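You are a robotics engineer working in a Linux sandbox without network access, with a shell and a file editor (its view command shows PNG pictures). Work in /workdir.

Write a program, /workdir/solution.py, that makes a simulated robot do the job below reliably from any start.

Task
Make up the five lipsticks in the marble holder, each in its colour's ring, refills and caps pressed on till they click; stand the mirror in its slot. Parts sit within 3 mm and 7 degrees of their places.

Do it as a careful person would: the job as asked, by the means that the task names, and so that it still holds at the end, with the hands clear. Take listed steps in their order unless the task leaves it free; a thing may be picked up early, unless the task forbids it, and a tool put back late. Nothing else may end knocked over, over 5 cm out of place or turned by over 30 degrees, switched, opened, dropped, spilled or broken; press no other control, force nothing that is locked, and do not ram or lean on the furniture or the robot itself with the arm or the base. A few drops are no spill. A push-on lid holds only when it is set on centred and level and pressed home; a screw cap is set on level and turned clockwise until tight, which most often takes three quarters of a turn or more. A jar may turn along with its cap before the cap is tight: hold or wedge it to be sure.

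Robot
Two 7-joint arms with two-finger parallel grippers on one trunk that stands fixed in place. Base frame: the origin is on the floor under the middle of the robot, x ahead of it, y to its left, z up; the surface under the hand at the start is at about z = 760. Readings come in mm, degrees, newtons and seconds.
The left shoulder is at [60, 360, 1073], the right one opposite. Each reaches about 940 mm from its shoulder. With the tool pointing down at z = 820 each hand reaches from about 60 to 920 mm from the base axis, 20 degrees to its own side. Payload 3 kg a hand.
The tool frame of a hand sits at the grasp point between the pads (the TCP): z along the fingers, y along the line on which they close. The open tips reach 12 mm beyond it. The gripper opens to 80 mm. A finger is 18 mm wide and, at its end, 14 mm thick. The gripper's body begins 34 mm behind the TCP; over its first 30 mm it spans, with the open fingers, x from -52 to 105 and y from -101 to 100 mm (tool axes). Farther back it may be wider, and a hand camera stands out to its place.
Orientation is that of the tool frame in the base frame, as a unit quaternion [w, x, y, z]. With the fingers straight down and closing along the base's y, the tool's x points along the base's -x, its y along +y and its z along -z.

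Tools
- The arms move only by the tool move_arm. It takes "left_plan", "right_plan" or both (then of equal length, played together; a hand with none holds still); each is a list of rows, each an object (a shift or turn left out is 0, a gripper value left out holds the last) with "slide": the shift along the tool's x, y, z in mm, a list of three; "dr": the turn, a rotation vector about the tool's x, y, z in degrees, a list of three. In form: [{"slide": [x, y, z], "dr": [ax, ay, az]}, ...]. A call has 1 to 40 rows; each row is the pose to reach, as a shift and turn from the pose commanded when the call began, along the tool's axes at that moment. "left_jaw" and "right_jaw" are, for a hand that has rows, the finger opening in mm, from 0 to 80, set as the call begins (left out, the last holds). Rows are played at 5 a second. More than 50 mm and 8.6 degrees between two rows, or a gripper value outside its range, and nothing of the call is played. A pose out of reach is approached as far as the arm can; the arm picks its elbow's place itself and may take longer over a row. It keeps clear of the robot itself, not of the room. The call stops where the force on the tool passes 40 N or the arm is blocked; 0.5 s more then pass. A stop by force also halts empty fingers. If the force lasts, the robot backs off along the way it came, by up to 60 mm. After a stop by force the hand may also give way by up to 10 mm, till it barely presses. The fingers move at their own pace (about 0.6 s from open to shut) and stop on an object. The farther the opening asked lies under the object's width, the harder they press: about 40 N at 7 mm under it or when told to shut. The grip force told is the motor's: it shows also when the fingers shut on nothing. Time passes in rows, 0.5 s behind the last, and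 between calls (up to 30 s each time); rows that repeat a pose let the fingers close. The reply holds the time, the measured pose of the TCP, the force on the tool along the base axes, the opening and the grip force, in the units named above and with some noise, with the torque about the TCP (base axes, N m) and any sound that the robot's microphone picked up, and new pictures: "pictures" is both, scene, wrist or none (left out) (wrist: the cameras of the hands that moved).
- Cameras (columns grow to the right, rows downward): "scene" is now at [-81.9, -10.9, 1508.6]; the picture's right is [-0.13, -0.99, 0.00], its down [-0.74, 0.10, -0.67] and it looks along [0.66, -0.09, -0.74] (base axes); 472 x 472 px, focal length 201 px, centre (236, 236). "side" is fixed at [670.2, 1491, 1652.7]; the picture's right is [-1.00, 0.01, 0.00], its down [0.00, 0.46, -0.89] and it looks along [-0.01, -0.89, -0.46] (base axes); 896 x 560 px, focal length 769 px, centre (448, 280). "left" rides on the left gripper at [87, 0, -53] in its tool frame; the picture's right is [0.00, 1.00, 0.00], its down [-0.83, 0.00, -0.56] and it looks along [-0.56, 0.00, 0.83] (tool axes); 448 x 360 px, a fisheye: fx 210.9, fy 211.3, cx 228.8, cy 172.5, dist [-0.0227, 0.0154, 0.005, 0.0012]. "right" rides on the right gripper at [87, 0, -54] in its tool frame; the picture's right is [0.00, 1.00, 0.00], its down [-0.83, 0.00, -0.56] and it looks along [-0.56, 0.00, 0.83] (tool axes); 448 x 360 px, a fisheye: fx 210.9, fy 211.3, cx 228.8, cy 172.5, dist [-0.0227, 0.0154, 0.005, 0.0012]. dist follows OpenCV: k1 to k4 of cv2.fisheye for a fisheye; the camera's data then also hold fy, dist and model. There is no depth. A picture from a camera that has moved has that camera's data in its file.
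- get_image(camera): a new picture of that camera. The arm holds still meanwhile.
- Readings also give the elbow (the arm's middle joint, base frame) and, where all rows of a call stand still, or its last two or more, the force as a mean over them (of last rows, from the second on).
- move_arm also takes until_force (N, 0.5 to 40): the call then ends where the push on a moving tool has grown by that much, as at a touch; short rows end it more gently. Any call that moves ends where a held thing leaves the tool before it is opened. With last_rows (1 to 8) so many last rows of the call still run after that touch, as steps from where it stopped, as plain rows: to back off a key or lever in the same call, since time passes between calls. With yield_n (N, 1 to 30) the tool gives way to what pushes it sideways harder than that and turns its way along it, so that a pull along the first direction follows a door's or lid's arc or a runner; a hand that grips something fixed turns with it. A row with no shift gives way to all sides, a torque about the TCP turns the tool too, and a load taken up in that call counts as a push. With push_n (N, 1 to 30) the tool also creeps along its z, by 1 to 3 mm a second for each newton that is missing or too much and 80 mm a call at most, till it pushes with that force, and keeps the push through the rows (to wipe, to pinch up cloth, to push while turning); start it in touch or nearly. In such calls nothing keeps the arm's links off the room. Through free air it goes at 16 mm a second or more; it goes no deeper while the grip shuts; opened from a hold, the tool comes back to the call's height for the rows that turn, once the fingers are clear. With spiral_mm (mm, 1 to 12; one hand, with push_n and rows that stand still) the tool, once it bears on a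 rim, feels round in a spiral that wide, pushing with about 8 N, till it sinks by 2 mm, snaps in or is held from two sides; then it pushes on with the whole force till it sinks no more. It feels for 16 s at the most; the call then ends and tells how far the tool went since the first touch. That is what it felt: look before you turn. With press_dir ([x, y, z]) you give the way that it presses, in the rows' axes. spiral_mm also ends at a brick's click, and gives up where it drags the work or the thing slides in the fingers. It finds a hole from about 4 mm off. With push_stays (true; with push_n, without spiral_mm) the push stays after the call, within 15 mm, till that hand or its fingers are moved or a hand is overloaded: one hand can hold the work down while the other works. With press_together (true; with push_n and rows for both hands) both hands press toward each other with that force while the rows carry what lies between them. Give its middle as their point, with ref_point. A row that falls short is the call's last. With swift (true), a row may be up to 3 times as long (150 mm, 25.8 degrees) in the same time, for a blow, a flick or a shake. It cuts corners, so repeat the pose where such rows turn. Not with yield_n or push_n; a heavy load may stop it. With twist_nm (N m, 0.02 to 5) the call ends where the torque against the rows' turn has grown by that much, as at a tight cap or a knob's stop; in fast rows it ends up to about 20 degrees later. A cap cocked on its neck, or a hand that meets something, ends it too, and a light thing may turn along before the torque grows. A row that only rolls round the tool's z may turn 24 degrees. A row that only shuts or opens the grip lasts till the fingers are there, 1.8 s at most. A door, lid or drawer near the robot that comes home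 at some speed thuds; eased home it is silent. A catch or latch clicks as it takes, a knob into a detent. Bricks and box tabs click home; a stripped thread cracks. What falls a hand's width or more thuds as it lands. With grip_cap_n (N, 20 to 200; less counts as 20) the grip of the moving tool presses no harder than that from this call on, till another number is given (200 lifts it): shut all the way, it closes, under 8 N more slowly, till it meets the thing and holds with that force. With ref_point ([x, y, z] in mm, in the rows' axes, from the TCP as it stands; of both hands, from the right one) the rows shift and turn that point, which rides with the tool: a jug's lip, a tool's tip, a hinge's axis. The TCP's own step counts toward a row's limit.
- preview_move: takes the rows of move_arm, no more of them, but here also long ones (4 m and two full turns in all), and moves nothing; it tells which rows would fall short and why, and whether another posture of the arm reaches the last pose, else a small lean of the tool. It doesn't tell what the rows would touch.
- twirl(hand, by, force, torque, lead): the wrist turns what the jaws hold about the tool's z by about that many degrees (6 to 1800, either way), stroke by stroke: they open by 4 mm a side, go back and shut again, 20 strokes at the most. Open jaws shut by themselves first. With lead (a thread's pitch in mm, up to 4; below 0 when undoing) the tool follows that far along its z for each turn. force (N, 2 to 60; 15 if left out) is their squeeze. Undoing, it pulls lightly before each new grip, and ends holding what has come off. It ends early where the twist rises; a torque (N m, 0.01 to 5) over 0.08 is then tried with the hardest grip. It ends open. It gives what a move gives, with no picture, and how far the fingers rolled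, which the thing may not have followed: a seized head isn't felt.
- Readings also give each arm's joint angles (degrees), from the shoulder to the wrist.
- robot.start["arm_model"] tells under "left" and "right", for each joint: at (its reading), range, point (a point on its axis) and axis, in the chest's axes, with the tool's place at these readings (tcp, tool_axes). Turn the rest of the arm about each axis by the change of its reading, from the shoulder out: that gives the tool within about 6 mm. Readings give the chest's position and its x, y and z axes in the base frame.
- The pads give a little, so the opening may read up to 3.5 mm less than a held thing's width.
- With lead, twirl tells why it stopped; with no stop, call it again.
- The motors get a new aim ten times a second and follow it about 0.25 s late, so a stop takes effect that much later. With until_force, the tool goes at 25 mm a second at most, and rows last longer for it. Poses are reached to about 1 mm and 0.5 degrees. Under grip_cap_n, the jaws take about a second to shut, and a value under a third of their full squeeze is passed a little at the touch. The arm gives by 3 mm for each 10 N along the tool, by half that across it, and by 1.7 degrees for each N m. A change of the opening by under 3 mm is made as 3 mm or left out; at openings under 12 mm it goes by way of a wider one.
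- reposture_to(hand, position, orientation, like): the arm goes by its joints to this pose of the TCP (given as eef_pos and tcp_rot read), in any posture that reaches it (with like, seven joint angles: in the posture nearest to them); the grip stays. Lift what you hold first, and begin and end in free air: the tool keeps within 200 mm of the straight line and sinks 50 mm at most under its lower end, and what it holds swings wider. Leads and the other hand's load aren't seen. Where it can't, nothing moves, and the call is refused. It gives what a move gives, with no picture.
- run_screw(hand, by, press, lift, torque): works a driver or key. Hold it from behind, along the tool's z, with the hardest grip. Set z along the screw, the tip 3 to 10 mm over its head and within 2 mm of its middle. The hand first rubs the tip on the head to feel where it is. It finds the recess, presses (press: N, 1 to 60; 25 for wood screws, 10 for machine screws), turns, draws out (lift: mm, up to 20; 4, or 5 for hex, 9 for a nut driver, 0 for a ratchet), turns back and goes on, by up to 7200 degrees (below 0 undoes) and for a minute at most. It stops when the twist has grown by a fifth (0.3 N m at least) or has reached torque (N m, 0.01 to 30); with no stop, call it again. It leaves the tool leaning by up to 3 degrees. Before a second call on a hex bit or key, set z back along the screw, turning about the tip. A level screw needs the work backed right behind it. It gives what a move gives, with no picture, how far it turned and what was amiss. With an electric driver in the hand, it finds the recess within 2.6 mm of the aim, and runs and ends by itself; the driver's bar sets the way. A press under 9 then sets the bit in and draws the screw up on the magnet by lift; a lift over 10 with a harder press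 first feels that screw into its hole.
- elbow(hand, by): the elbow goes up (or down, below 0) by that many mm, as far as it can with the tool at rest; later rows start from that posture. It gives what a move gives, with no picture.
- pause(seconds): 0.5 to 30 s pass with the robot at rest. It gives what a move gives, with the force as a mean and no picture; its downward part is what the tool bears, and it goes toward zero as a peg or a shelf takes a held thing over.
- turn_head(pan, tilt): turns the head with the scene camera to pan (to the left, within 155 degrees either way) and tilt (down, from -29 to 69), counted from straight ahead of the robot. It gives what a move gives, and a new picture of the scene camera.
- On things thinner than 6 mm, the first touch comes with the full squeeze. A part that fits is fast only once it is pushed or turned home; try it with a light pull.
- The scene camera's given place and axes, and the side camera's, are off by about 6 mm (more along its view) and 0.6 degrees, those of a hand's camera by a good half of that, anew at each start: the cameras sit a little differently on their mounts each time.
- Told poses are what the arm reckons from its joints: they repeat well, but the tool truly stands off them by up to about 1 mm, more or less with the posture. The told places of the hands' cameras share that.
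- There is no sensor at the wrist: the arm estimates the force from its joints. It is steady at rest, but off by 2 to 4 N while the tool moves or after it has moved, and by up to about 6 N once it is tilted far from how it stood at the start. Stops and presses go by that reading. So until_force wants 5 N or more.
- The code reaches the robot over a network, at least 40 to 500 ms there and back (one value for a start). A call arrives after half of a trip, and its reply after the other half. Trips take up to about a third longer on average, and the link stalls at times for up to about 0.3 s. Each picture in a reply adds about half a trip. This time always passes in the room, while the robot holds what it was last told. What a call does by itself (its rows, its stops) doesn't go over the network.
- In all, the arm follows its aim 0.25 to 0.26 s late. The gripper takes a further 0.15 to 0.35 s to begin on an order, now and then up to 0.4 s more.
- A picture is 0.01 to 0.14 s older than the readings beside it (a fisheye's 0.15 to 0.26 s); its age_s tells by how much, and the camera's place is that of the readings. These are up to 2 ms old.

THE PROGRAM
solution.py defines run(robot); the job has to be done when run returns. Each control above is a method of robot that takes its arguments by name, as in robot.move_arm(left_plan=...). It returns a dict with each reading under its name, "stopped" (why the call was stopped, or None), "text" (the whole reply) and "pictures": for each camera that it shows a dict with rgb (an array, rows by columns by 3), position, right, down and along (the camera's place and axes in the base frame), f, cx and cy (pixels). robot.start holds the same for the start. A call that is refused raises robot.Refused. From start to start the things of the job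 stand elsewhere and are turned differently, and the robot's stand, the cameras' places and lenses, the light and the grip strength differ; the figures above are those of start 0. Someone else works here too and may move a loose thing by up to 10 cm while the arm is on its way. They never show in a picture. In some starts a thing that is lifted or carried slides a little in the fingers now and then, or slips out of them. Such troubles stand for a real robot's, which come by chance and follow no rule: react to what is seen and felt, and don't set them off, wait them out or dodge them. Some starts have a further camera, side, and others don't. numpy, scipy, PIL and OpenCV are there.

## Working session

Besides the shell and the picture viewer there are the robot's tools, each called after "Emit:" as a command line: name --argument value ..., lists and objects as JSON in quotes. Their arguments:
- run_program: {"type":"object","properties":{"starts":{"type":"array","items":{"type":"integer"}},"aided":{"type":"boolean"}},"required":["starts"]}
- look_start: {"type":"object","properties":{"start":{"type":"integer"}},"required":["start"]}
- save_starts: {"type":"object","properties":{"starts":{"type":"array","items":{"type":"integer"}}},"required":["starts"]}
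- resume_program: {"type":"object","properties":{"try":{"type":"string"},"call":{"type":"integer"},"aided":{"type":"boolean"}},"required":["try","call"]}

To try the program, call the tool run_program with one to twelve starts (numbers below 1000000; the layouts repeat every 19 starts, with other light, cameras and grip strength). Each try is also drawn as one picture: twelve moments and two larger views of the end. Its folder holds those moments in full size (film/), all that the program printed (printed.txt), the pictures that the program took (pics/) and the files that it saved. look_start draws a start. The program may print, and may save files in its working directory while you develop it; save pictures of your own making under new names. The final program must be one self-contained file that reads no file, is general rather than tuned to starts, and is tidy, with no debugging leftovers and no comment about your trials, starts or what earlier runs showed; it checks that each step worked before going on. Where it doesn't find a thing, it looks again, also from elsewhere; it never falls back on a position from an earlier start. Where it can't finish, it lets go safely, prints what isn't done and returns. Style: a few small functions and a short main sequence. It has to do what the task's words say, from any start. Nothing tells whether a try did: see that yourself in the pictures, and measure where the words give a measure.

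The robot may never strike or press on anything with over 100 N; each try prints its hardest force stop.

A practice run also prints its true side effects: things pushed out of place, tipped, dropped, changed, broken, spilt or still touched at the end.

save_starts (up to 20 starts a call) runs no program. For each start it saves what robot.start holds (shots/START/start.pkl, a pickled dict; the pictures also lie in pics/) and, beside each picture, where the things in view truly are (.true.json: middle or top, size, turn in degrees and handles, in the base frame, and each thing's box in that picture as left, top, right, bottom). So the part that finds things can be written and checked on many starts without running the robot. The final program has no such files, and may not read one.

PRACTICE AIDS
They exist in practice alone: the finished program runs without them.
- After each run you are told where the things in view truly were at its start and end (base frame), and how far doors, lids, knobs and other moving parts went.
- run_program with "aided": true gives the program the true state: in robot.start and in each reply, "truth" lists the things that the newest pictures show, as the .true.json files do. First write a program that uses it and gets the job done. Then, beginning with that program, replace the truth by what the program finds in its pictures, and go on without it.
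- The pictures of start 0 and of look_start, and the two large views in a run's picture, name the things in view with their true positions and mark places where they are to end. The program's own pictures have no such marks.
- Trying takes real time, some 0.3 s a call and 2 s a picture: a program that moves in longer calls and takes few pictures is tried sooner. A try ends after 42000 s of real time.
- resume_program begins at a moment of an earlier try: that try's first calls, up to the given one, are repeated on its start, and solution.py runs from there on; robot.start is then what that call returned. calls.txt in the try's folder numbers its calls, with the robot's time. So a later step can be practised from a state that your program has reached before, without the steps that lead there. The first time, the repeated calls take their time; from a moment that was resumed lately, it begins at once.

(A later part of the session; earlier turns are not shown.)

```bash
cd /workdir && cat src/h_survey.py
```

```text
# ---------------------------------------------------------------- getting about and looking

TRANSIT, HIGH = 920.0, 1080.0
LOOKOUTS = [(540, 0, 1040), (430, 100, 1080), (650, 60, 1080)]
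# Views as a shift from the holder (y toward the arm's side), a height and a yaw.
RING_VIEWS = [(0, 0, 990, 0), (0, 0, 890, 30), (0, 0, 890, -50), (0, 0, 890, -130)]
TRAY_VIEWS = [(60, 150, 980, -170), (60, 330, 1040, -170), (20, 270, 1000, -90), (70, 250, 980, 0),
              (70, 430, 1070, 0), (-40, 330, 1040, 0), (-40, 150, 980, 0), (0, 0, 990, 0)]


def clear_height(scene, arm, poses, least):
    """The lowest height at which the hand stays well clear of other things in all these poses."""
    positions, axes = (np.array(column) for column in zip(*poses))
    for z in np.arange(least, HIGH, 20):
        tips = in_base(at_level(positions, z), axes, mirrored(grid([0], [0, 50], [12, 45]).reshape(-1, 3)))
        room = min(scene.clutter_gap(tips).min() - 5, scene.gap(tips + 15 * UP).min())
        if min(body_room(scene, arm, at_level(positions, z), axes).min(), room) > 9:
            return z
    return HIGH


def travel(scene, arm, position, axes, **options):
    """Go up, across and down to a pose, or to the lowest clear place above it."""
    position = at_height(position, clear_height(scene, arm, [(position, axes)], position[2]) + 30 * arm.has_mirror)
    way = [arm.pose, *arm.path(arm.pose, (position, axes), 25)]
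    near = np.linalg.norm((position - arm.position)[:2]) < 15 and angle_between(arm.axes, axes) < 10
    across = np.linalg.norm((position - arm.position)[:2]) > 40 or arm.held or arm.has_mirror
    z = 0 if near else clear_height(scene, arm, way, TRANSIT if across else 900) + 30 * arm.has_mirror
    if arm.position[2] < z - 5:
        arm.go(at_height(arm.position, z))
    if position[2] < z - 5:
        arm.go(at_height(position, z), axes)
    arm.go(position, axes, **options)


def look_from(scene, arm, position, axes):
    travel(scene, arm, arm.within_reach(position, axes), axes, jaw=None if arm.held or arm.has_mirror else 80, hold=2, pictures="wrist")
    return arm.view()


def park(scene, arm):
    """Take the hand out of the other one's way, and untwist the arm there."""
    spot = np.array([min(scene.middle[0], 600) - 20, arm.sign * max(arm.sign * scene.middle[1] + 330, 300), HIGH])
    if np.linalg.norm(arm.position - spot) > 50:
        travel(scene, arm, spot, attitude(-90 * arm.sign))
    if arm.twisted and not (arm.held or arm.has_mirror):
        arm.reposture(spot + 40 * UP, attitude(-90 * arm.sign))


def tour(scene, arm, stops):
    poses = [(at_height(scene.middle, z) + [x, arm.sign * y, 0], attitude(arm.sign * yaw)) for x, y, z, yaw in stops]
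    return [arm.look(arm.within_reach(position, axes), axes) for position, axes in poses]


def find_holder(scene, arm):
    """Search for the holder from above."""
    views = []
    for spot in LOOKOUTS:
        arm.go(at_height(arm.position, max(arm.position[2], 1040)))
        views.append(arm.look(np.multiply(spot, [1, arm.sign, 1.0]), attitude(0)))
        holder, score = search_holder(views)
        dbg('search holder', holder, score)
        if score > 0.5:
            scene.holder = holder
            return
    raise Trouble("the holder doesn't show")


def calibrate_eye(scene, arm):
    """Learn how the arm's camera sits and how it sees white."""
    arm.eye.mount = np.zeros(6)
    find_holder(scene, arm)
    scene.middle = scene.holder
    views = tour(scene, arm, RING_VIEWS)
    holder, misfit = calibrate(arm.eye, views, scene.holder)
    dbg('calibrated', holder, misfit, arm.eye.mount)
    if misfit > 0.5:
        raise Trouble(f"the {arm.side} camera can't be calibrated")
    arm.eye.white = marble_white(views[1:], holder)
    scene.holder, _ = calibrate(arm.eye, [View(view.picture, arm.eye, 80) for view in views], holder)


def survey(scene, arm, reach=130):
    """Find the tray on the arm's side, the parts within reach of its rim, the mirror and all else; each time from new places."""
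    shift = np.random.default_rng(scene.surveys).uniform([-20, -25, 0, -12], [20, 0, 15, 12]) * (arm.side in scene.trays)
    scene.surveys += 1
    arm.go(at_height(arm.position, max(arm.position[2], 980)), jaw=80)
    views = tour(scene, arm, TRAY_VIEWS + shift)
    arm.go(at_height(arm.position, 1040))
    park(scene, arm)
    cells = grid(np.arange(250, 900, CELL), scene.middle[1] + np.sort(arm.sign * np.arange(0, 620, CELL)), [0])[:, :, 0]
    tray, score = search_tray(views, cells)
    dbg('tray', tray, score)
    if score < 0.3:
        raise Trouble(f"the {arm.side} tray doesn't show")
    scene.trays[arm.side] = tray
    mirror, score = search_mirror(views, cells)
    dbg('mirror', mirror, score)
    if score > 0.25:
        scene.mirror = mirror
    scene.hide_fixtures(views)
    scene.parts = [part for part in scene.parts if scene.side_of(part.centre) != arm.side]
    scene.parts += find_parts(views, cells, depth_in(tray, cells) > -reach, [tray])
    scene.stands[arm.side] = search_stands(views, tray)
    scene.map_clutter(views, arm.sign)
    for p in scene.parts:
        if scene.side_of(p.centre) == arm.side: dbg('   ', str(p), p.centre, p.axis, p.quality, p.chroma)


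def look_twice(scene, arm, position, axes):
    """Two views of what lies under a pose: one with the hand turned aside, the last one from the pose itself."""
    yaw = yaw_and_lean(axes)[0]
    aside = yaw - 80 * np.sign(arm.wrist_turn(position, yaw)[1] + 1e-6)
    return [look_from(scene, arm, at_height(position, max(position[2], 900)), attitude(aside)),
            look_from(scene, arm, position, axes)]


def sight_part(scene, views, part):
    """Renew the pose of a loose part from close views. True if they show it."""
    scene.hide_fixtures(views)
    for other in scene.parts:
        if other is not part:
            hide_part(views, other)
    rough = Patch(views, part.colour, part.centre, 2.0, 42).fit_resting(part, scene.trays.values(), 3)
    patch = Patch(views, part.colour, rough.centre, 1.1)
    found = patch.fit(rough, scene.trays.values())
    paint, gold, around = patch.shares(found)
    dbg('sight', str(part), found.centre, found.axis, 'moved', found.centre - part.centre, 'q', part.quality, paint, gold, found.quality)
    # From close above, an upright wall may mirror the tray, so that little but the gold shows.
    if found.quality > 0.28 or (found.axis[2] > 0.9 and paint + gold - 2 * around > 0.35):
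        part.centre, part.axis = found.centre, found.axis
        return True
    return False


def sight_holder(scene, arm, look):
    """Renew the holder's pose from the views that look takes, and search for it where they miss it. Gives the views."""
    for _ in range(3):
        views = look()
        for name in scene.placed:
            hide_part(views, scene.seat(*name), 1.5)
        holder, score = fit_holder(views, scene.holder)
        dbg('holder', holder, holder - scene.holder, score)
        if score > 0.45:
            scene.holder = holder
            return views
        find_holder(scene, arm)
    raise Trouble("the holder doesn't show clearly")


def aim_at_holder(scene, arm, goal):
    """Bring the hand over the pose that goal gives for the holder, and give that pose as it is seen from there."""
    def look():
        position, axes = goal()
        return look_twice(scene, arm, at_height(position, TRANSIT), axes)
    sight_holder(scene, arm, look)
    return goal()


def read_holder(scene, arm):
    """The parts that stand in the holder, as kind and colour, from a view across its row."""
    def look():
        yaw = scene.holder[2] % 180 - 90
        return [look_from(scene, arm, at_height(scene.holder, TRANSIT) - 30 * heading(yaw), attitude(yaw))]
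    if arm.twisted:
        park(scene, arm)
    view, = sight_holder(scene, arm, look)
    note('read', arm, holder=scene.holder, placed=list(scene.placed))
    return [(kind, colour) for colour, ring in zip(COLOURS, place(scene.holder, RINGS))
            for kind in list(PROFILES)[:parts_in_ring(view, colour, ring)]]


def sight_held(arm):
    """Renew the pose of the held part, which may have slid, from the hand's last picture."""
    part, view = arm.load, View(arm.reply["pictures"][arm.side], arm.eye, arm.opening)
    patch = Patch([view], part.colour, part.centre, 0.9, least=0)
    found = patch.fit_free(part, np.array([part.axis, arm.axes[:, 1]]), np.zeros((0, 3)))
    free = patch.fit_free(found, np.eye(3), arm.axes.T[:1])
    dbg('held', arm.held.centre, arm.held.axis, 'slid', (found.centre - part.centre) @ arm.axes, found.quality, 'free', (free.centre - part.centre) @ arm.axes, (free.axis - part.axis) @ arm.axes, free.quality)
    note('held', arm)
    if found.quality < 0.25:
        raise Trouble(f"the {part} doesn't show in the fingers")
    arm.held.centre = arm.held.centre + ((found.centre - part.centre) @ part.axis) * arm.held.axis


def sight_mirror(scene, arm, mirror, foot):
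    """The pose of the standing mirror from close views, or None where it isn't near this pose."""
    views = look_twice(scene, arm, *mirror_grasp(arm, mirror, TRANSIT))
    found, score = max((fit_mirror(views, mirror + k * heading(mirror[2] + 90), foot) for k in (-6, 0, 6)), key=lambda fit: fit[1])
    dbg('mirror', found, found - mirror, score)
    note('mirror', arm, mirror=found)
    return found if score > 0.2 else None
```

```bash
cd /workdir && cat src/i_job.py; cat dev_tail.py; cat run.sh
```

```text
# ---------------------------------------------------------------- picking and passing

def hover_over(plan):
    return at_height(plan.position - 30 * plan.axes[:, 2], max(plan.position[2] + 85, 875)), plan.axes


def feel_to(arm, position, slack, step=5):
    """Go on gently to a position; true if the hand comes that near to it before it meets something twice."""
    return any(arm.move(position, step=step, until_force=7) or np.linalg.norm(arm.position - position) < slack for _ in range(2))


def rise(arm, back=0):
    """Draw the hand back along its fingers, then straight up."""
    if back:
        arm.shift(-back * arm.axes[:, 2], 8)
    arm.move(at_height(arm.position, max(arm.position[2], TRANSIT)), step=20)


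def holds(arm, part, slack=1.5):
    return arm.grips(2 * part.radius - 3.2, 2 * part.radius + slack)


def check_load(arm):
    if not holds(arm, arm.held, 40):
        raise Trouble(f"the {arm.held} slipped")


def reach_down(arm, position, axes, opening, way=-UP):
    """Bring the fingers down to a pose, for the last stretch along a way, or back off where they meet something."""
    near = position - 22 * way
    arm.go(at_height(near, min(arm.position[2], near[2] + 50)), axes, step=12, hold=1, jaw=opening)
    if not (feel_to(arm, near, 1) and feel_to(arm, position, 3, 2.5)):
        rise(arm, 8)
        raise Trouble("the fingers met something")


def accept(scene, plan):
    """Refuse a tight plan, since a new look may show a better one; with each refusal a tighter one will do."""
    if plan.score < max(POOR - 2 * scene.refusals, WORST):
        scene.refusals += 1
        raise Trouble(f"there is no room for the fingers at the {plan.part}")


def approach(scene, plan):
    """Look closely at the part, plan anew for where it really is and bring the fingers there."""
    arm, part, before = plan.arm, plan.part, copy.copy(plan.part)
    if not sight_part(scene, look_twice(scene, arm, *hover_over(plan)), part) and len(scene.tries_at(part)) < 2:
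        scene.tried.append((part.centre, plan.axes))
        raise Trouble(f"the {part} isn't where it was")
    if plan.use == "pushed":
        plan = replace(plan, position=plan.position + part.centre - before.centre)
        plan.score = min(plan.score, -np.linalg.norm(part.centre - before.centre))
    else:
        plan = plan_grasp(scene, arm, part, plan.use, plan if part.axis @ before.axis > 0 else None)
    dbg('grasp', plan.row, plan.score, plan.position, *yaw_and_lean(plan.axes), plan.opening)
    scene.tried.append((part.centre, plan.axes))
    accept(scene, plan)
    if angle_between(arm.axes, plan.axes) > 5:
        travel(scene, arm, *hover_over(plan))
    if not arm.reaches((plan.position, plan.axes)):
        raise Trouble(f"the {part} can't be reached that way")
    reach_down(arm, plan.position, plan.axes, plan.opening, -UP if plan.use == "pushed" else plan.axes[:, 2])
    return plan


def pick(scene, plan):
    """Take a part and lift it."""
    arm, part, plan = plan.arm, plan.part, approach(scene, plan)
    arm.set_jaw(0)
    if not holds(arm, part, 40 if plan.use == "moved" else 1.5):
        arm.set_jaw(plan.opening)
        rise(arm, 22)
        raise Trouble(f"the fingers missed the {part}")
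    arm.held = arm.centred(part)
    scene.parts.remove(part)
    scene.refusals = 0
    rise(arm, 22)
    check_load(arm)


def push(scene, plan):
    """Push a lying part to where it can be grasped."""
    arm, plan = plan.arm, approach(scene, plan)
    feel_to(arm, arm.position + plan.stroke, 0, 2.5)
    arm.shift(-3 * unit(plan.stroke), 3)
    rise(arm)
    survey(scene, arm)


def sight_load(giver, taker, part):
    """The part in the giver's fingers as the taker's camera sees it from two sides."""
    spot, lean = part.point(part.length + 45), lean_of(-part.axis)
    views = [taker.look(spot, attitude(yaw, lean), 80) for yaw in (-90 * taker.sign, 0)]
    for view, finger in itertools.product(views, np.split(in_base(*giver.pose, fingers(giver.opening - 2)), 2)):
        hide(view, finger)
    found = Patch(views, part.colour, part.centre, 1.0, least=0).fit_free(part, np.eye(3), np.cross([giver.axes[:, 1]], part.axis))
    dbg('in giver', (found.centre - part.centre) @ giver.axes, (found.axis - part.axis) @ giver.axes, found.quality)
    note('giver', giver)
    if found.quality < 0.25:
        raise Trouble(f"the {part} doesn't show in the fingers")
    giver.held = found.carried(giver.pose, TOOL)
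    return found


def pass_over(scene, giver, taker):
    """Hand a part that is held by its lower end to the other hand, which takes it along its axis."""
    lean = np.degrees(np.arccos(-giver.held.axis[2])) / 2
    spot = at_height(scene.middle * [1, 0.5, 1], 880 + 101 * np.sin(np.radians(lean)) - 35 * np.cos(np.radians(lean)))
    travel(scene, giver, spot, attitude(90 * taker.sign, (0, taker.sign * lean)))
    check_load(giver)
    part = giver.load
    travel(scene, taker, part.point(part.length + 110), attitude(-90 * taker.sign, lean_of(-part.axis)))
    part = sight_load(giver, taker, part)
    pad_top = ((in_base(*giver.pose, PAD) - part.point(0)) @ part.axis).max()
    tips = max(GRIPS[part.kind][2], pad_top + 1.5)
    if tips > GRIPS[part.kind][1] - 4:
        raise Trouble(f"the {part} sits too deep in the fingers")
    pitch = reaching_pitch(scene, taker, part)
    position = part.point(tips + 12 + 9 * np.sin(np.radians(pitch)))
    axes = attitude(0, lean_of(-part.axis)) @ turn([0, pitch, 0])
    taker.go(position + 45 * part.axis, axes, step=12, hold=1, jaw=2 * part.radius + 9)
    taker.move(position + 30 * part.axis, axes, step=8)
    arrived = feel_to(taker, position, 2, 4)
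    if arrived:
        taker.set_jaw(0)
    if not (arrived and holds(taker, part)):
        taker.set_jaw(2 * part.radius + 9)
        taker.shift(70 * part.axis, 10)
        raise Trouble(f"the {taker.side} hand didn't get the {part}")
    taker.held, giver.held = taker.centred(part), None
    giver.set_jaw(2 * part.radius + 16)
    giver.shift(-70 * giver.axes[:, 2], 15)
    park(scene, giver)


def put_down(scene, arm):
    """Set the held part down at a clear place on a tray."""
    position, axes = plan_rest(scene, arm)
    travel(scene, arm, at_height(position, TRANSIT), axes)
    arm.go(position + 55 * UP, axes, step=12)
    if feel_to(arm, position + 6 * UP, 1):
        arm.move(position - 3 * UP, step=1, until_force=7)
    scene.parts.append(arm.load)
    arm.set_jaw(arm.opening + 10)
    arm.held = None
    rise(arm, 22)


# ---------------------------------------------------------------- fitting

# How far above its place each part first meets something, and how near to its place it has to get before it is pressed.
FITS = {"case": (18, 6.5), "refill": (10, 4.5), "cap": (48, 9)}
TAPS = sorted(grid(np.arange(-3, 4), np.arange(-2, 3), [0]).reshape(-1, 3) * 0.9, key=lambda t: np.hypot(t[0], 1.5 * t[1]))[:25]


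def lower_into(arm, home, axes, depth, slack):
    """Lower what the hand holds by the last depth to its home pose, tapping around where it meets a rim."""
    home = home + axes @ arm.offset
    for z in (20, 13, 6):
        arm.go(home + (depth + z) * UP, axes, step=10)
    for tap, then in zip(TAPS, TAPS[1:]):
        arm.move(at_height(arm.position, home[2] - slack - 2), step=1.5, until_force=7)
        dbg('tap', (arm.position - home) @ axes * [1, 1, -1], arm.force, arm.opening, arm.offset)
        if not arm.clicked and (not arm.grips(2.5, 80) or arm.position[2] < home[2] - slack - 1):
            break
        if arm.clicked or arm.position[2] < home[2] + slack:
            arm.offset = (arm.offset + 0.6 * tap).clip(-1.5, 1.5)
            return
        aside = at_level(home + axes @ then - arm.position, 0)
        arm.shift(6 * UP, 3)
        arm.shift(aside)
    arm.shift((depth + 20) * UP, 6)
    raise Trouble("it doesn't go in")


def press(arm):
    """Press down in steps until a click is heard, the force gets large or the fingers slide."""
    start, pressed = arm.position[2], 0
    while not arm.clicked and arm.force[2] < 30 and arm.position[2] > start - 4 and pressed < 20:
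        arm.shift(-2.5 * UP, 1.5, hold=2)
        pressed += 2.5
    dbg('pressed', pressed, arm.position[2] - start, arm.force, arm.clicked)
    arm.shift(max(pressed - start + arm.position[2], 0) * UP, 4)


def press_from_above(arm, seat):
    """Press a cap home by its top, or a refill by its sleeve's shoulder, with the fingertips."""
    top, opening = (28, 13.5) if seat.kind == "refill" else (seat.length, 0)
    arm.shift((seat.point(top)[2] + 18 - arm.position[2]) * UP, 6)
    arm.set_jaw(opening)
    arm.shift(-10 * UP, 1.5, until_force=7)
    press(arm)


def press_home(scene, arm, seat):
    """Press the part that the hand holds in its place till it clicks, let go of it and see that it stays."""
    if seat.kind != "case":
        press(arm)
    arm.set_jaw(arm.opening + 9)
    arm.held = None
    if seat.kind != "case" and not arm.clicked:
        press_from_above(arm, seat)
    name = seat.kind, seat.colour
    scene.clicked += [name] * arm.clicked
    scene.placed += [name] * (name not in scene.placed)
    rise(arm)
    dbg('seated', str(seat), arm.clicked)
    if name not in read_holder(scene, arm):
        raise Trouble(f"the {seat} doesn't show in the holder")


def insert(scene, arm):
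    """Put the held part into its place in the holder."""
    held = arm.held
    arm.lift_elbow()
    aim_at_holder(scene, arm, lambda: plan_seating(scene, arm, held))
    check_load(arm)
    sight_held(arm)
    arm.clicked = False
    lower_into(arm, *plan_seating(scene, arm, held), *FITS[held.kind])
    press_home(scene, arm, scene.seat(held.kind, held.colour))


def press_again(scene, arms, kind, colour):
    """Take hold of a part that stands in its place without having clicked, and press it home."""
    arm = free_arm(scene, arms, scene.seat(kind, colour).centre)
    held = Part(kind, colour, (GRIPS[kind][2] + 12 - PROFILES[kind][-1][1] / 2) * UP, -UP)
    reach_down(arm, *aim_at_holder(scene, arm, lambda: plan_seating(scene, arm, held)), 2 * held.radius + 9)
    arm.clicked = False
    arm.set_jaw(0)
    press_home(scene, arm, scene.seat(kind, colour))
    if not arm.clicked:
        raise Trouble(f"the {held} doesn't click")


def take_mirror(scene, arm):
    mirror = sight_mirror(scene, arm, scene.mirror, TRAY_FLOOR)
    if mirror is None:
        raise Trouble("the mirror isn't where it was")
    reach_down(arm, *mirror_grasp(arm, mirror, TRAY_FLOOR + MIRROR_GRIP), 20)
    arm.set_jaw(0)
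    if not arm.grips(2.5, 7):
        arm.set_jaw(20)
        raise Trouble("the fingers missed the mirror")
    scene.mirror, arm.has_mirror = mirror, True
    arm.shift(25 * UP, 4)


def steady_mirror(arm):
    """Leave the mirror so little play that it can't tip, let it settle and draw the fingers off it."""
    arm.set_jaw(9)
    arm.move(hold=6)
    arm.shift(30 * UP, 3)
    rise(arm)


def set_mirror(arm, home, axes, aside):
    """Lower the mirror into a slot and let go of it; a touch on the rim, that far aside, tells how low it hangs."""
    arm.go(home + aside + 46 * UP, axes, step=10, hold=1)
    if feel_to(arm, home + aside + 10 * UP, 0, 2):
        rise(arm)
        raise Trouble("the mirror doesn't meet the slot's rim")
    dbg('hang', arm.position - home)
    home, arm.clicked = at_height(home, arm.position[2] - 18), False
    arm.shift(6 * UP, 3)
    lower_into(arm, home, axes, 18, 9)
    arm.has_mirror = False
    steady_mirror(arm)


def straighten_mirror(scene, arm):
    """See that the mirror stands upright in its slot, and nudge it there where it leans."""
    for _ in range(4):
        position, axes = aim_at_holder(scene, arm, lambda: mirror_grasp(arm, scene.slot(), HOLE_FLOOR + MIRROR_HEIGHT - 5))
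        mirror = sight_mirror(scene, arm, scene.slot(), HOLE_FLOOR)
        if mirror is None or np.linalg.norm((mirror - scene.slot())[:2]) > 11:
            break
        if abs(at_level(mirror - scene.slot(), 0) @ axes[:, 1]) < 2:
            return
        reach_down(arm, position, axes, 27)
        steady_mirror(arm)
    raise Trouble("the mirror doesn't show upright in its slot")


# ---------------------------------------------------------------- the job

ATTEMPTS, MOVES = 10, 20  # for each step of the job, and for each attempt at a kind of part


def free_arm(scene, arms, point):
    """The arm on a point's side, with the other one out of its way."""
    for arm in arms.values():
        if arm.side != scene.side_of(point) or arm.twisted:
            park(scene, arm)
    return arms[scene.side_of(point)]


def get_ready(scene, arms):
    """Calibrate both cameras and find everything."""
    for arm in arms.values():
        arm.go(at_height(arm.position, HIGH))
        arm.go(np.array([480, 330 * arm.sign, HIGH]), attitude(0))
    for arm in arms.values():
        calibrate_eye(scene, arm)
        survey(scene, arm)


def fit_next(scene, arms, kind):
    """Bring one part of a kind into the holder, or to where it is easier to take."""
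    plan = choose(scene, arms, kind)
    dbg('==', str(plan.part), plan.use, plan.arm.side, plan.score, plan.stroke)
    snapshot(scene, arms)
    accept(scene, plan)
    arm = free_arm(scene, arms, plan.part.centre)
    if plan.use == "pushed":
        return push(scene, plan)
    pick(scene, plan)
    if plan.use == "moved":
        put_down(scene, arm)
    elif plan.use == "passed":
        taker = arms["left" if arm.side == "right" else "right"]
        pass_over(scene, arm, taker)
        insert(scene, taker)
    else:
        insert(scene, arm)


def fit_all(scene, arms, kind):
    """Fit the parts of one kind that are still to go in."""
    for _ in range(MOVES):
        if scene.due(kind):
            fit_next(scene, arms, kind)
    for colour in scene.unclicked(kind):
        press_again(scene, arms, kind, colour)


def stand_mirror(scene, arms):
    if scene.mirror is None:
        raise Trouble("the mirror doesn't show")
    dbg('== mirror')
    snapshot(scene, arms)
    arm = free_arm(scene, arms, scene.mirror)
    if depth_in(scene.holder, at_height(scene.mirror, 0), HOLDER_HALF) < 0:
        take_mirror(scene, arm)
        home, axes = aim_at_holder(scene, arm, lambda: mirror_grasp(arm, scene.slot(), HOLE_FLOOR + MIRROR_GRIP))
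        set_mirror(arm, home, axes, 6.5 * heading(scene.holder[2] + 90))
        scene.mirror = scene.slot()
    straighten_mirror(scene, arm)
    scene.mirror_placed = True


def clear_hands(scene, arms):
    """Set down what the hands hold and take them out of the way."""
    for arm in sorted(arms.values(), key=lambda arm: bool(arm.held or arm.has_mirror)):
        rise(arm)
        if arm.position[2] < TRANSIT - 10:
            arm.shift(80 * arm.outward(arm.position) + 40 * UP, 10)
            arm.reposture(at_height(arm.position, HIGH), attitude(-90 * arm.sign))
        if arm.held and holds(arm, arm.held, 40):
            put_down(scene, arm)
        if arm.has_mirror and arm.grips(2.5, 7):
            position, axes = mirror_grasp(arm, scene.mirror, TRAY_FLOOR + MIRROR_GRIP)
            travel(scene, arm, at_height(position, TRANSIT), axes)
            set_mirror(arm, position, axes, 6 * axes[:, 1])
        arm.held, arm.has_mirror = None, False
        park(scene, arm)


def recover(scene, arms, reach):
    """Empty both hands and look at everything anew."""
    clear_hands(scene, arms)
    known = [(kind, colour) for top, colour in scene.clicked for kind in ("case", top)]
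    for arm in arms.values():
        known += read_holder(scene, arm)
        park(scene, arm)
    scene.placed = list(dict.fromkeys(known))
    for arm in arms.values():
        survey(scene, arm, reach)


def persist(step, scene, arms, *details):
    """Do a step of the job; after each trouble look at everything anew, farther around, and go on with it."""
    for attempt in range(ATTEMPTS):
        try:
            if attempt and step not in (get_ready, clear_hands):
                recover(scene, arms, min(160 + 40 * attempt, 320))
            step(scene, arms, *details)
            return True
        except Trouble as trouble:
            dbg('TROUBLE', trouble)
            print(f"Trouble: {trouble}.")
    return False


def report(scene):
    undone = [f"the {colour} {kind} isn't in" for kind in PROFILES for colour in COLOURS if (kind, colour) not in scene.placed]
    undone += [f"the {colour} {kind} didn't click" for kind in PROFILES for colour in scene.unclicked(kind)]
    undone += ["the mirror isn't in its slot"] * (not scene.mirror_placed)
    print("Not done: " + "; ".join(undone) + "." if undone else "The five lipsticks are made up and the mirror stands in its slot.")


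def run(robot):
    scene, arms = Scene(), {side: Arm(robot, side) for side in ("left", "right")}
    if persist(get_ready, scene, arms):
        for kind in PROFILES:
            persist(fit_all, scene, arms, kind)
        persist(stand_mirror, scene, arms)
        persist(clear_hands, scene, arms)
    report(scene)


# ---- development only
import pickle as _pickle, time as _time, traceback as _tb
np.set_printoptions(suppress=True, linewidth=200)
_LOG = open('log.txt', 'w')
def dbg(*a):
    print(*[np.round(x, 2) if isinstance(x, (np.ndarray, float, np.floating)) else x for x in a], file=_LOG, flush=True)
class _Spy:
    def __init__(s, robot): s._r = robot; s.start = robot.start; s.Refused = robot.Refused; s.n = 0; s.pics = []
    def __getattr__(s, name):
        def call(**k):
            r = getattr(s._r, name)(**k); s.n += 1
            extra = [l for l in r['text'].split('\n') if l and not l.startswith(('left_', 'right_', 'chest', 'head', 'clock', 'left joints', 'right joints', 'pictures', 'stops so'))]
            o = {a: v for a, v in k.items() if 'plan' not in a and a != 'pictures'}
            line = [f'  #{s.n}', name if name != 'move_arm' else '', f"t{r.get('clock')}"]
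            for side in ('left', 'right'):
                if (side + '_plan' in k or k.get('hand') == side) and side + '_eef_pos' in r:
                    line += [side[0], len(k.get(side + '_plan', [])), r[side + '_eef_pos'], 'F', r[side + '_contact_force'], 'w', r[side + '_opening'], r[side + '_finger_force'], 'q', np.round(r[side + '_joint angles']).astype(int)]
            for side, p in (r.get('pictures') or {}).items():
                s.pics.append(dict(p, side=side, call=s.n, opening=r.get(side + '_opening'), tcp=r.get(side + '_eef_pos'), rot=r.get(side + '_tcp_rot'))); line.append(f'pic{len(s.pics)-1}')
            dbg(*line, o or '', *[e.replace('the force on the tool changed by as much as was asked; the commanded pose now lies on the row', 'touch')[:160] for e in extra])
            return r
        return call
def snapshot(scene, arms):
    d = {k: v for k, v in vars(scene).items() if k != 'clutter'}
    d['parts'] = [dict(vars(p)) for p in scene.parts]; d['heights'] = scene.heights.astype(np.float16)
    d['placed'] = list(scene.placed); d['clicked'] = list(scene.clicked); d['stands'] = dict(scene.stands); d['tried'] = list(scene.tried); d['trays'] = dict(scene.trays)
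    STATE.setdefault('scenes', []).append(d); dbg('snapshot', len(STATE['scenes']) - 1)
    for a in arms.values(): STATE[a.side] = (a.eye.mount, a.eye.white)
def note(tag, arm, **more):
    STATE.setdefault('notes', []).append(dict(more, tag=tag, side=arm.side, pic=len(arm.robot.pics) - 1, pose=arm.pose, opening=arm.opening, held=arm.held and dict(vars(arm.held))))
_run = run
STATE = {}
def run(robot):
    spy = _Spy(robot); t = _time.process_time()
    try: _run(spy)
    except Exception:
        dbg(_tb.format_exc()); print('CRASH', _tb.format_exc().splitlines()[-1])
    finally:
        dbg('cpu', _time.process_time() - t)
        _pickle.dump(dict(pics=spy.pics, state=STATE), open('dump.pkl', 'wb'))
#!/bin/sh
cd /workdir && cat src/*.py > sol.py && printf '\n\ndef dbg(*a): pass\nSTATE = {}\n' >> sol.py && cat src/*.py ${1:-/dev/null} dev_tail.py > solution.py && python3 -c "import sol"
```

```bash
cd /workdir && ls && cat t_m4.py && cat t_snap.py && cat t_snap2.py && cat t_stuck.py && cat t_map3.py && cat sv.py && cat ed.py
```

```text
__pycache__
build.sh
col.py
collect.py
data
dev_restore.py
dev_tail.py
ed.py
geo.py
harness.py
lg.sh
lg2.py
lg3.py
lib0.py
mk_surveys.py
mos.py
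pics
run.sh
runs
sheet.py
shots
sol.py
solution.py
src
src_old1
src_old2
src_old3
src_old4
start0
sv.py
t_cal.py
t_case.py
t_dump.py
t_edge.py
t_f.py
t_flat.py
t_flip.py
t_gold.py
t_hand.py
t_hard.py
t_held.py
t_hm.py
t_hs.py
t_hull.py
t_m4.py
t_map.py
t_map2.py
t_map3.py
t_mask.py
t_mem.py
t_met.py
t_mir.py
t_over.py
t_parts.py
t_pics.py
t_plan.py
t_push.py
t_refit.py
t_scene.py
t_show.py
t_sight.py
t_snap.py
t_snap2.py
t_stack.py
t_stands.py
t_stats.py
t_stuck.py
t_taps.py
t_tray.py
t_x.py
tmp_main.py
truth.py
v
from sv import *
def remap(run):
    sc,V=load_sv(run); M=[]
    for side,k in(('right',-1),('left',1)):
        sc.hide_fixtures(V[side]); m=k*(PLOT[0,:,1]-sc.middle[1]-.01)>0
        fine=cv2.resize(PLOT[:,m],None,fx=2,fy=2); tot=0; wt=0
        for v in V[side]:
            w=(v.sample(v.valid,at_level(fine,765))*v.merit(at_level(fine,765)))[...,None]**2; tot=tot+w*v.sample(bgr(v).astype(np.float32),at_level(fine,765)); wt=wt+w
        M.append(tot/(wt+1e-9)); sc.map_clutter(V[side],k)
    return sc,np.hstack(M).clip(0,255).astype(np.uint8)
def one(run):
    t=time.time(); sc,M=remap(run); h=cv2.resize(sc.heights,None,fx=2,fy=2,interpolation=cv2.INTER_NEAREST)
    col=cv2.applyColorMap((np.clip(np.sqrt(h/150),0,1)*255).astype(np.uint8),cv2.COLORMAP_TURBO)
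    im=M.copy(); im[h>0]=(0.35*im+0.65*col)[h>0]
    x=np.mean([t[0] for t in sc.trays.values()]); i0=int((x-40-160)/2); j0=max(int((sc.holder[1]-600+800)/2),0); box=np.s_[i0:i0+170,j0:j0+620]
    out=[]
    for a in (im,M) if BOTH else (im,):
        a=cv2.resize(a[box][::-1,::-1],(660,180)); cv2.putText(a,run,(3,175),0,.5,(0,255,255),1); out.append(a)
    return out
BOTH=len(sys.argv)>3
if __name__=='__main__':
    import multiprocessing as mp
    with mp.Pool(2) as P: tile(sum(P.map(one,RUNS[int(sys.argv[1]):int(sys.argv[2])],1),[]),2)
from t_stuck import *
def snap(run,i):
    d=dump(run)['state']['scenes'][i]; sc=Scene(); vars(sc).update(d); sc.parts=[Part(**p) for p in d['parts']]
    sc.heights=d['heights'].astype(float); sc.clutter=gaps_around(TABLE+np.where(sc.heights>150,285,sc.heights)); return sc
def part_of(sc,colour,kind): return sc.identify(kind)[colour]
def snaps(run,text):
    L=open(f'runs/{run}/log.txt').read().split('\n')
    return [int(L[k+1].split()[1]) for k,l in enumerate(L) if l.startswith('== '+text)]
def d2(sc,g):
    if g.position is None: return 'none'
    o=sc.without(g.part); P,A=g.position[None],g.axes[None]
    t='%s %s %.1f (lean %.0f yaw %.0f f%.1f b%.0f w%.0f cramp %.0f post %.1f'%(g.use,g.part,g.score,np.degrees(np.arccos(-g.axes[2,2])),yaw_and_lean(g.axes)[0],finger_room(o,P,A,np.array([g.opening]))[0],body_room(sc,g.arm,P,A)[0],g.opening,g.arm.cramp(P,A)[0],posture_score(sc,g.arm,g.part,P,A)[0])
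    if g.stroke is not None: t+=' %s%.0f'%('slide' if abs(unit(g.stroke)@g.part.axis)>.5 else 'roll',np.linalg.norm(g.stroke))
    else: t+=' skew%.0f'%np.degrees(np.arcsin(abs(g.axes[:,1]@g.part.axis)))
    return t+')'
CASES=[('022_start51',17,'pink','refill'),('022_start49',snaps('022_start49','purple cap')[0],'purple','cap'),('022_start42',snaps('022_start42','purple cap')[0],'purple','cap'),
       ('020_start29',snaps('020_start29','orange refill')[0],'orange','refill'),('022_start51',14,'brown','refill'),('022_start35',snaps('022_start35','orange refill')[1],'orange','refill')]
if __name__=='__main__':
    ims=[]
    for run,i,c,k in CASES:
        sc=snap(run,i); p=part_of(sc,c,k); ims.append(draw(sc,p,f'{run} {p}',1.6))
        print(run,p,p.centre.round(1),p.axis.round(2),d2(sc,plan_grasp(sc,ARMS[sc.side_of(p.centre)],p,'moved')))
    geo.save(ims,'v/a.png',3)
from t_snap import *
for run,i,c,k in [CASES[j] for j in (0,3,4)]:
    sc=snap(run,i); p=part_of(sc,c,k); a=ARMS[sc.side_of(p.centre)]; t=time.time()
    print(run,p,d2(sc,plan_pushes(sc,a,p)),round(time.time()-t))
    ways = list(heading(bearing(p.axis) + np.array([90, 270, 0, 180, 20, -20, 160, 200])))
    for way,L,m in free_pushes(sc,p,ways):
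        o=sc.without(p); e=ease(o,a,m)
        if e>-12: print('  ',way.round(2),L,round(e,1),d2(sc,plan_stroke(sc,a,p,way,L)))
# collects the parts that have no fair grasp, each with its scene
from t_plan import *
def one(s):
    sc=load(s); out=[]
    for kind in PROFILES:
        while sc.due(kind):
            P=[p for c,p in sc.identify(kind).items() if c in sc.due(kind)]; best=None
            for use in('taken','moved'):
                for p in P:
                    g=plan_grasp(sc,ARMS[sc.side_of(p.centre)],p,use if use=='moved' else 'in' if p.axis[2]>.9 else 'passed')
                    if best is None or g.score>best.score: best=g
                    if best.score>FAIR: break
                if best.score>FAIR: break
            p=best.part
            if best.score<FAIR: out.append((s,sc.parts.index(p),copy.deepcopy(sc.parts),list(sc.placed),best.score))
            sc.parts.remove(p); sc.placed.append((kind,p.colour))
    return out
def stuck():
    for s,i,parts,placed,score in pickle.load(open('data/stuck.pkl','rb')):
        sc=load(s); sc.parts,sc.placed=parts,placed
        yield s,sc,parts[i],score
def draw(sc,p,title,k=1.0,R=150):
    cells=at_height(p.centre,0)+grid(np.arange(R,-R,-1/k),np.arange(R,-R,-1/k),[0])[:,:,0]
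    idx=np.round((cells[...,:2]-PLOT[0,0,:2])/VOXEL).astype(int); h=sc.heights[idx[...,0].clip(0,PLOT.shape[0]-1),idx[...,1].clip(0,PLOT.shape[1]-1)]
    im=np.full(cells.shape,235,np.uint8); m=h>0
    im[m]=cv2.applyColorMap((np.clip(h/120,0,1)*255).astype(np.uint8),cv2.COLORMAP_TURBO)[...,::-1][m]
    for t in sc.trays.values(): im[abs(depth_in(t,cells)-2)<2]=90
    for pose,half,corner,top in sc.blocks(): im[depth_in(pose,cells,half,corner)>0]=(150,150,150) if top<800 else 0
    for pose,half,corner,top in sc.blocks():
        if top>800: im[depth_in(pose,cells,half,corner)>0]=0
    for q in sc.parts: im[q.gap(at_level(cells,q.centre[2]))<0]=(255,0,255) if q is p else (0,110,0)
    cv2.putText(im,title,(3,14),0,.45,(0,0,0),1); return im
if __name__=='__main__':
    import multiprocessing as mp
    with mp.Pool(2) as P: out=sum(P.map(one,range(19),1),[])
    pickle.dump(out,open('data/stuck.pkl','wb'))
    geo.save([draw(sc,p,f'{n}: s{s} {p} {q:.0f}',0.8) for n,(s,sc,p,q) in enumerate(stuck())],'v/a.png',8)
from harness import *
def one(s):
    sc=pickle.load(open(f'data/scene{s}.pkl','rb')); M=[]
    for side,k in(('right',-1),('left',1)):
        V,H,T=views_of(s,side); sc.hide_fixtures(V)
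        m=k*(PLOT[0,:,1]-sc.middle[1])>0; cells=PLOT[:,m]
        M.append(np.clip(128+110*mosaic(V,'light',at_level(cells,763)),0,255)); sc.map_clutter(V,k)
    sc.clutter=sc.clutter.astype(np.float32); pickle.dump(sc,open(f'data/scene{s}.pkl','wb'))
    M=np.hstack(M)
    i0=int((sc.holder[0]-150-160)/4); j0=max(int((sc.holder[1]-600+800)/4),0); box=np.s_[i0:i0+115,j0:j0+290]
    im=cv2.cvtColor(M.astype(np.uint8),cv2.COLOR_GRAY2BGR); h=sc.heights
    im[h>0]=(0.3*im+0.7*cv2.applyColorMap((np.clip(h/150,0,1)*255).astype(np.uint8),cv2.COLORMAP_TURBO))[h>0]
    im=cv2.resize(im[box][::-1,::-1],(640,254)); cv2.putText(im,str(s),(3,245),0,.6,(0,0,255),2); return im[...,::-1]
import multiprocessing as mp
with mp.Pool(2) as P: geo.save(P.map(one,starts(),1)[:18],'v/a.png',3)
import sys,glob,pickle,numpy as np,cv2,time
from sol import *
RUNS=[f[8:-4] for f in sorted(glob.glob('data/sv_*.pkl'))]
def load_sv(run):
    d=pickle.load(open(f'data/sv_{run}.pkl','rb')); sc=Scene(); vars(sc).update(d['scene']); sc.parts=[Part(**p) for p in sc.parts]
    sc.heights=sc.heights.astype(float); V={}
    for s,pics in d['pics'].items():
        e=Eye(); e.mount,e.white=d['eyes'][s]; V[s]=[View(p,e,p['opening']) for p in pics]
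    return sc,V
def tile(ims,n,path='v/a.png'):
    ims=list(ims)
    while len(ims)%n: ims.append(0*ims[0])
    cv2.imwrite(path,np.vstack([np.hstack(ims[i:i+n]) for i in range(0,len(ims),n)]))
def bgr(v): return np.ascontiguousarray(v.picture['rgb'][:,:,::-1])
def sub(f,a,b):
    s=open(f).read(); assert a in s,(f,a); open(f,'w').write(s.replace(a,b,1))
def between(f,a,b,new):
    s=open(f).read(); i=s.index(a); j=s.index(b,i) if b else len(s); open(f,'w').write(s[:i]+new+s[j:])
A,B,C,D,S,F,G,H,J=['/workdir/src/'+n+'.py' for n in 'a_base b_view c_holder d_things e_scene f_arm g_plan h_survey i_job'.split()]
```

```bash
cd /workdir && cat t_mir.py && cat lg3.py && cat dev_restore.py && ls tries 2>/dev/null | tail -30; df -h . | tail -1; free -g
```

```text
import sys,pickle,numpy as np,cv2
from sol import *
def load(run):
    d=pickle.load(open(f'runs/{run}/dump.pkl','rb')); eyes={}
    for s in ('left','right'):
        eyes[s]=Eye(); eyes[s].mount,eyes[s].white=d['state'][s]
    return d,eyes
def view(d,eyes,i):
    p=d['pics'][i]; return View(p,eyes[p['side']],p['opening'])
def crop(v,pts,Z=4,size=(440,400)):
    x,y=v.project(pts); im=cv2.resize(np.ascontiguousarray(v.picture['rgb'][:,:,::-1]),None,fx=Z,fy=Z,interpolation=cv2.INTER_CUBIC)
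    for a,b in zip(x,y): cv2.circle(im,(int((a+.5)*Z),int((b+.5)*Z)),1,(255,255,0),-1)
    cx,cy=int((x.max()+x.min())/2*Z),int((y.max()+y.min())/2*Z); im=cv2.copyMakeBorder(im,400,400,400,400,0)
    return im[400+cy-size[1]//2:400+cy+size[1]//2,400+cx-size[0]//2:400+cx+size[0]//2]
if __name__=='__main__':
    d,eyes=load(sys.argv[1]); ims=[]
    for n in d['state']['notes']:
        if n['tag']=='mirror':
            foot=HOLE_FLOOR if abs(n['mirror'][1])<200 else TRAY_FLOOR
            for i in (n['pic']-1,n['pic']): ims.append(crop(view(d,eyes,i),place(n['mirror'],mirror_edges(foot)[0]),3 if i==n['pic'] else 4))
    while len(ims)%3: ims.append(0*ims[0])
    cv2.imwrite('v/a.png',np.vstack([np.hstack(ims[i:i+3]) for i in range(0,len(ims),3)]))
import sys,re
# one short line per try: notable things only
for name in sys.argv[1:]:
    out=[]; taps=[]; cur=''; n=0; first=0
    def flush():
        global n,first
        if taps:
            n+=1; first+=len(taps)==1
            if len(taps)>1: out.append(f'{cur} {len(taps)} taps '+' '.join(taps[:3])+' .. '+taps[-1]+' '+held)
        taps.clear()
    held=''
    for l in open(f'runs/{name}/log.txt'):
        l=re.sub(r'\s+',' ',l.strip()).replace('[ ','[').replace(' ]',']')
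        if l.startswith('=='):
            flush(); w=l.split()+['']*5; cur=f'{w[1]} {w[2]} {w[3]} {w[4][:1]} {w[5]}'
            if w[3] in('pushed',) or w[5] and float(w[5])<-4.5: out.append(cur)
        elif l.startswith('in giver'):
            v=[float(x) for x in l[10:l.index(']')].split()]
            if max(map(abs,v))>4 or float(l.split()[-1])<.4: out.append(cur+' '+l)
        elif l.startswith('held'):
            held=l[l.index('slid'):l.index('free')] if 'free' in l else l[l.index('slid'):]
            v=[float(x) for x in held[6:held.index(']')].split()]
            if abs(v[2])>5 or abs(v[1])>1.5 or float(held.split()[-1])<.45: out.append(cur+' '+held)
        elif l.startswith('tap'): taps.append(l[4:l.index(']')+1])
        elif l.startswith('seated') and 'case' not in l and 'False' in l: out.append(cur+' NO CLICK')
        elif l.startswith('TROUBLE'): flush(); out.append(cur+' !'+l[8:70])
        elif l.startswith('lean') or l.startswith('hang'): out.append(l)
    flush(); print('---',name,f'{first}/{n} first tap'); print('\n'.join(o[:210] for o in out[:14]))


def restore(robot, name, index):
    import pickle
    state = pickle.load(open(f'/workdir/runs/{name}/dump.pkl', 'rb'))['state']
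    scene, arms = Scene(), {side: Arm(robot, side) for side in ("left", "right")}
    vars(scene).update(state['scenes'][index])
    scene.parts = [Part(**p) for p in scene.parts]
    scene.heights = scene.heights.astype(float)
    scene.clutter = gaps_around(TABLE + np.where(scene.heights > 150, 285, scene.heights))
    for side, arm in arms.items():
        arm.eye.mount, arm.eye.white = state[side]
    return scene, arms
/dev/vda        252G  7.8G   74G  10% /
               total        used        free      shared  buff/cache   available
Mem:               3           0           3           0           0           3
Swap:              0           0           0
```

```bash
cd /workdir && export OMP_NUM_THREADS=1 OPENBLAS_NUM_THREADS=1 && ./run.sh && cat mk_surveys.py && ls data | tr '\n' ' ' && python3 lg3.py 023_start50 023_start52 && grep -n "^==\|TROUBLE\|snapshot" runs/023_start52/log.txt | head -60
```

```text
# keeps the first survey of each side of the later runs: data/sv_<run>.pkl
import glob,re,pickle,os,numpy as np
for f in sorted(glob.glob('runs/02*_start*/dump.pkl')):
    run=f.split('/')[1]; out=f'data/sv_{run}.pkl'
    if os.path.exists(out): continue
    try: d=pickle.load(open(f,'rb')); sc=d['state']['scenes'][0]
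    except Exception as e: print(run,e); continue
    pics=[]; last={}
    for l in open(f'runs/{run}/log.txt'):
        m=re.search(r'pic(\d+)',l)
        if m: pics.append(int(m.group(1)))
        if l.startswith('tray '): last[d['pics'][pics[-1]]['side']]=[d['pics'][i] for i in pics[-8:]]
        if l.startswith('snapshot'): break
    if len(last)==2: pickle.dump(dict(scene=sc,pics=last,eyes={s:d['state'][s] for s in last}),open(out,'wb')); print(run,end=' ')
0.pkl 1.pkl 10.pkl 11.pkl 12.pkl 13.pkl 14.pkl 15.pkl 16.pkl 17.pkl 18.pkl 2.pkl 3.pkl 4.pkl 5.pkl 6.pkl 7.pkl 8.pkl 9.pkl cal.pkl found.pkl push.pkl scene0.pkl scene1.pkl scene10.pkl scene11.pkl scene12.pkl scene13.pkl scene14.pkl scene15.pkl scene16.pkl scene17.pkl scene18.pkl scene2.pkl scene3.pkl scene4.pkl scene5.pkl scene6.pkl scene7.pkl scene8.pkl scene9.pkl stuck.pkl sv_020_start22.pkl sv_020_start26.pkl sv_020_start27.pkl sv_020_start29.pkl sv_020_start30.pkl sv_020_start31.pkl sv_020_start33.pkl sv_020_start34.pkl sv_022_start35.pkl sv_022_start36.pkl sv_022_start38.pkl sv_022_start42.pkl sv_022_start43.pkl sv_022_start49.pkl sv_022_start51.pkl sv_023_start39.pkl sv_023_start40.pkl sv_023_start41.pkl sv_023_start46.pkl sv_023_start50.pkl sv_023_start52.pkl sv_023_start70.pkl tray.pkl --- 023_start50 14/16 first tap
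pink case in r -0.93 2 taps [-0.02 0.04 17.46] [-0.97 0.33 2.65] .. [-0.97 0.33 2.65] slid [0. 0.28 0.04] 0.83 
pink refill pushed l -1.65
orange cap passed l -3.5 !the fingers met something
orange cap passed l -0.25 3 taps [-0.27 -1.38 28.43] [-0.94 0.77 29.04] [1.29 -0.21 2.03] .. [1.29 -0.21 2.03] slid [0. 0.51 -0.22] 0.72 
purple cap pushed r -5.03
purple cap passed r -0.41 !the purple cap isn't where it was
hang [6.23 2.57 17.4]
--- 023_start52 12/13 first tap
purple case in r -0.72 !the fingers missed the purple case
purple case in r -0.74 !the fingers met something
purple case in r -0.94 !the right hand fell short
purple case in r -1.32 !the fingers met something
purple case in r -1.0 !the right hand fell short
purple case in r -1.25 !the right hand fell short
purple case in r -1.31 !the fingers met something
pink case in r -3.75 10 taps [-6.24 -1.05 13.66] [-6.28 -0.05 13.97] [-4.73 0.54 16.36] .. [-0.97 -0.25 -1.8] slid [0.38 -0.07 0.91] 0.94 
purple case moved r -2.71 !the fingers met something
purple case moved r -5.95
purple case moved r -5.95 !the fingers met something
purple case in r -1.25 !the right hand fell short
orange refill passed r -1.51 slid [-0.01 1.58 2.24] 0.89 
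pink cap passed r -0.4 in giver [10.3 -0.05 0.34] [-0. 0. 0.03] 0.52
63:== red case in left -0.69 None
64:snapshot 0
96:== orange case in left -0.74 None
97:snapshot 1
128:== purple case in right -0.72 None
129:snapshot 2
145:TROUBLE the fingers missed the purple case
197:== purple case in right -0.74 None
198:snapshot 3
211:TROUBLE the fingers met something
262:== brown case in left -0.75 None
263:snapshot 4
297:== purple case in right -0.94 None
298:snapshot 5
309:TROUBLE the right hand fell short
362:== purple case in right -1.32 None
363:snapshot 6
376:TROUBLE the fingers met something
430:== purple case in right -1.0 None
431:snapshot 7
443:TROUBLE the right hand fell short
495:== purple case in right -1.25 None
496:snapshot 8
506:TROUBLE the right hand fell short
559:== purple case in right -1.31 None
560:snapshot 9
574:TROUBLE the fingers met something
626:== pink case in right -3.75 None
627:snapshot 10
694:== purple case moved right -2.71 None
695:snapshot 11
709:TROUBLE the fingers met something
760:== purple case moved right -5.95 None
761:snapshot 12
774:TROUBLE the fingers met something
824:== purple case in right -1.25 None
825:snapshot 13
835:TROUBLE the right hand fell short
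838:== pink refill in left -0.71 None
839:snapshot 14
878:== orange refill passed right -1.51 None
879:snapshot 15
929:== brown refill passed left -1.35 None
930:snapshot 16
977:== red refill passed right -3.9 None
978:snapshot 17
1024:== red cap passed left -0.31 None
1025:snapshot 18
1075:== orange cap passed left -1.78 None
1076:snapshot 19
1127:== brown cap passed left -0.31 None
1128:snapshot 20
1179:== pink cap moved right -0.63 None
1180:snapshot 21
1203:== pink cap passed right -0.4 None
1204:snapshot 22
1252:== mirror
1253:snapshot 23
```

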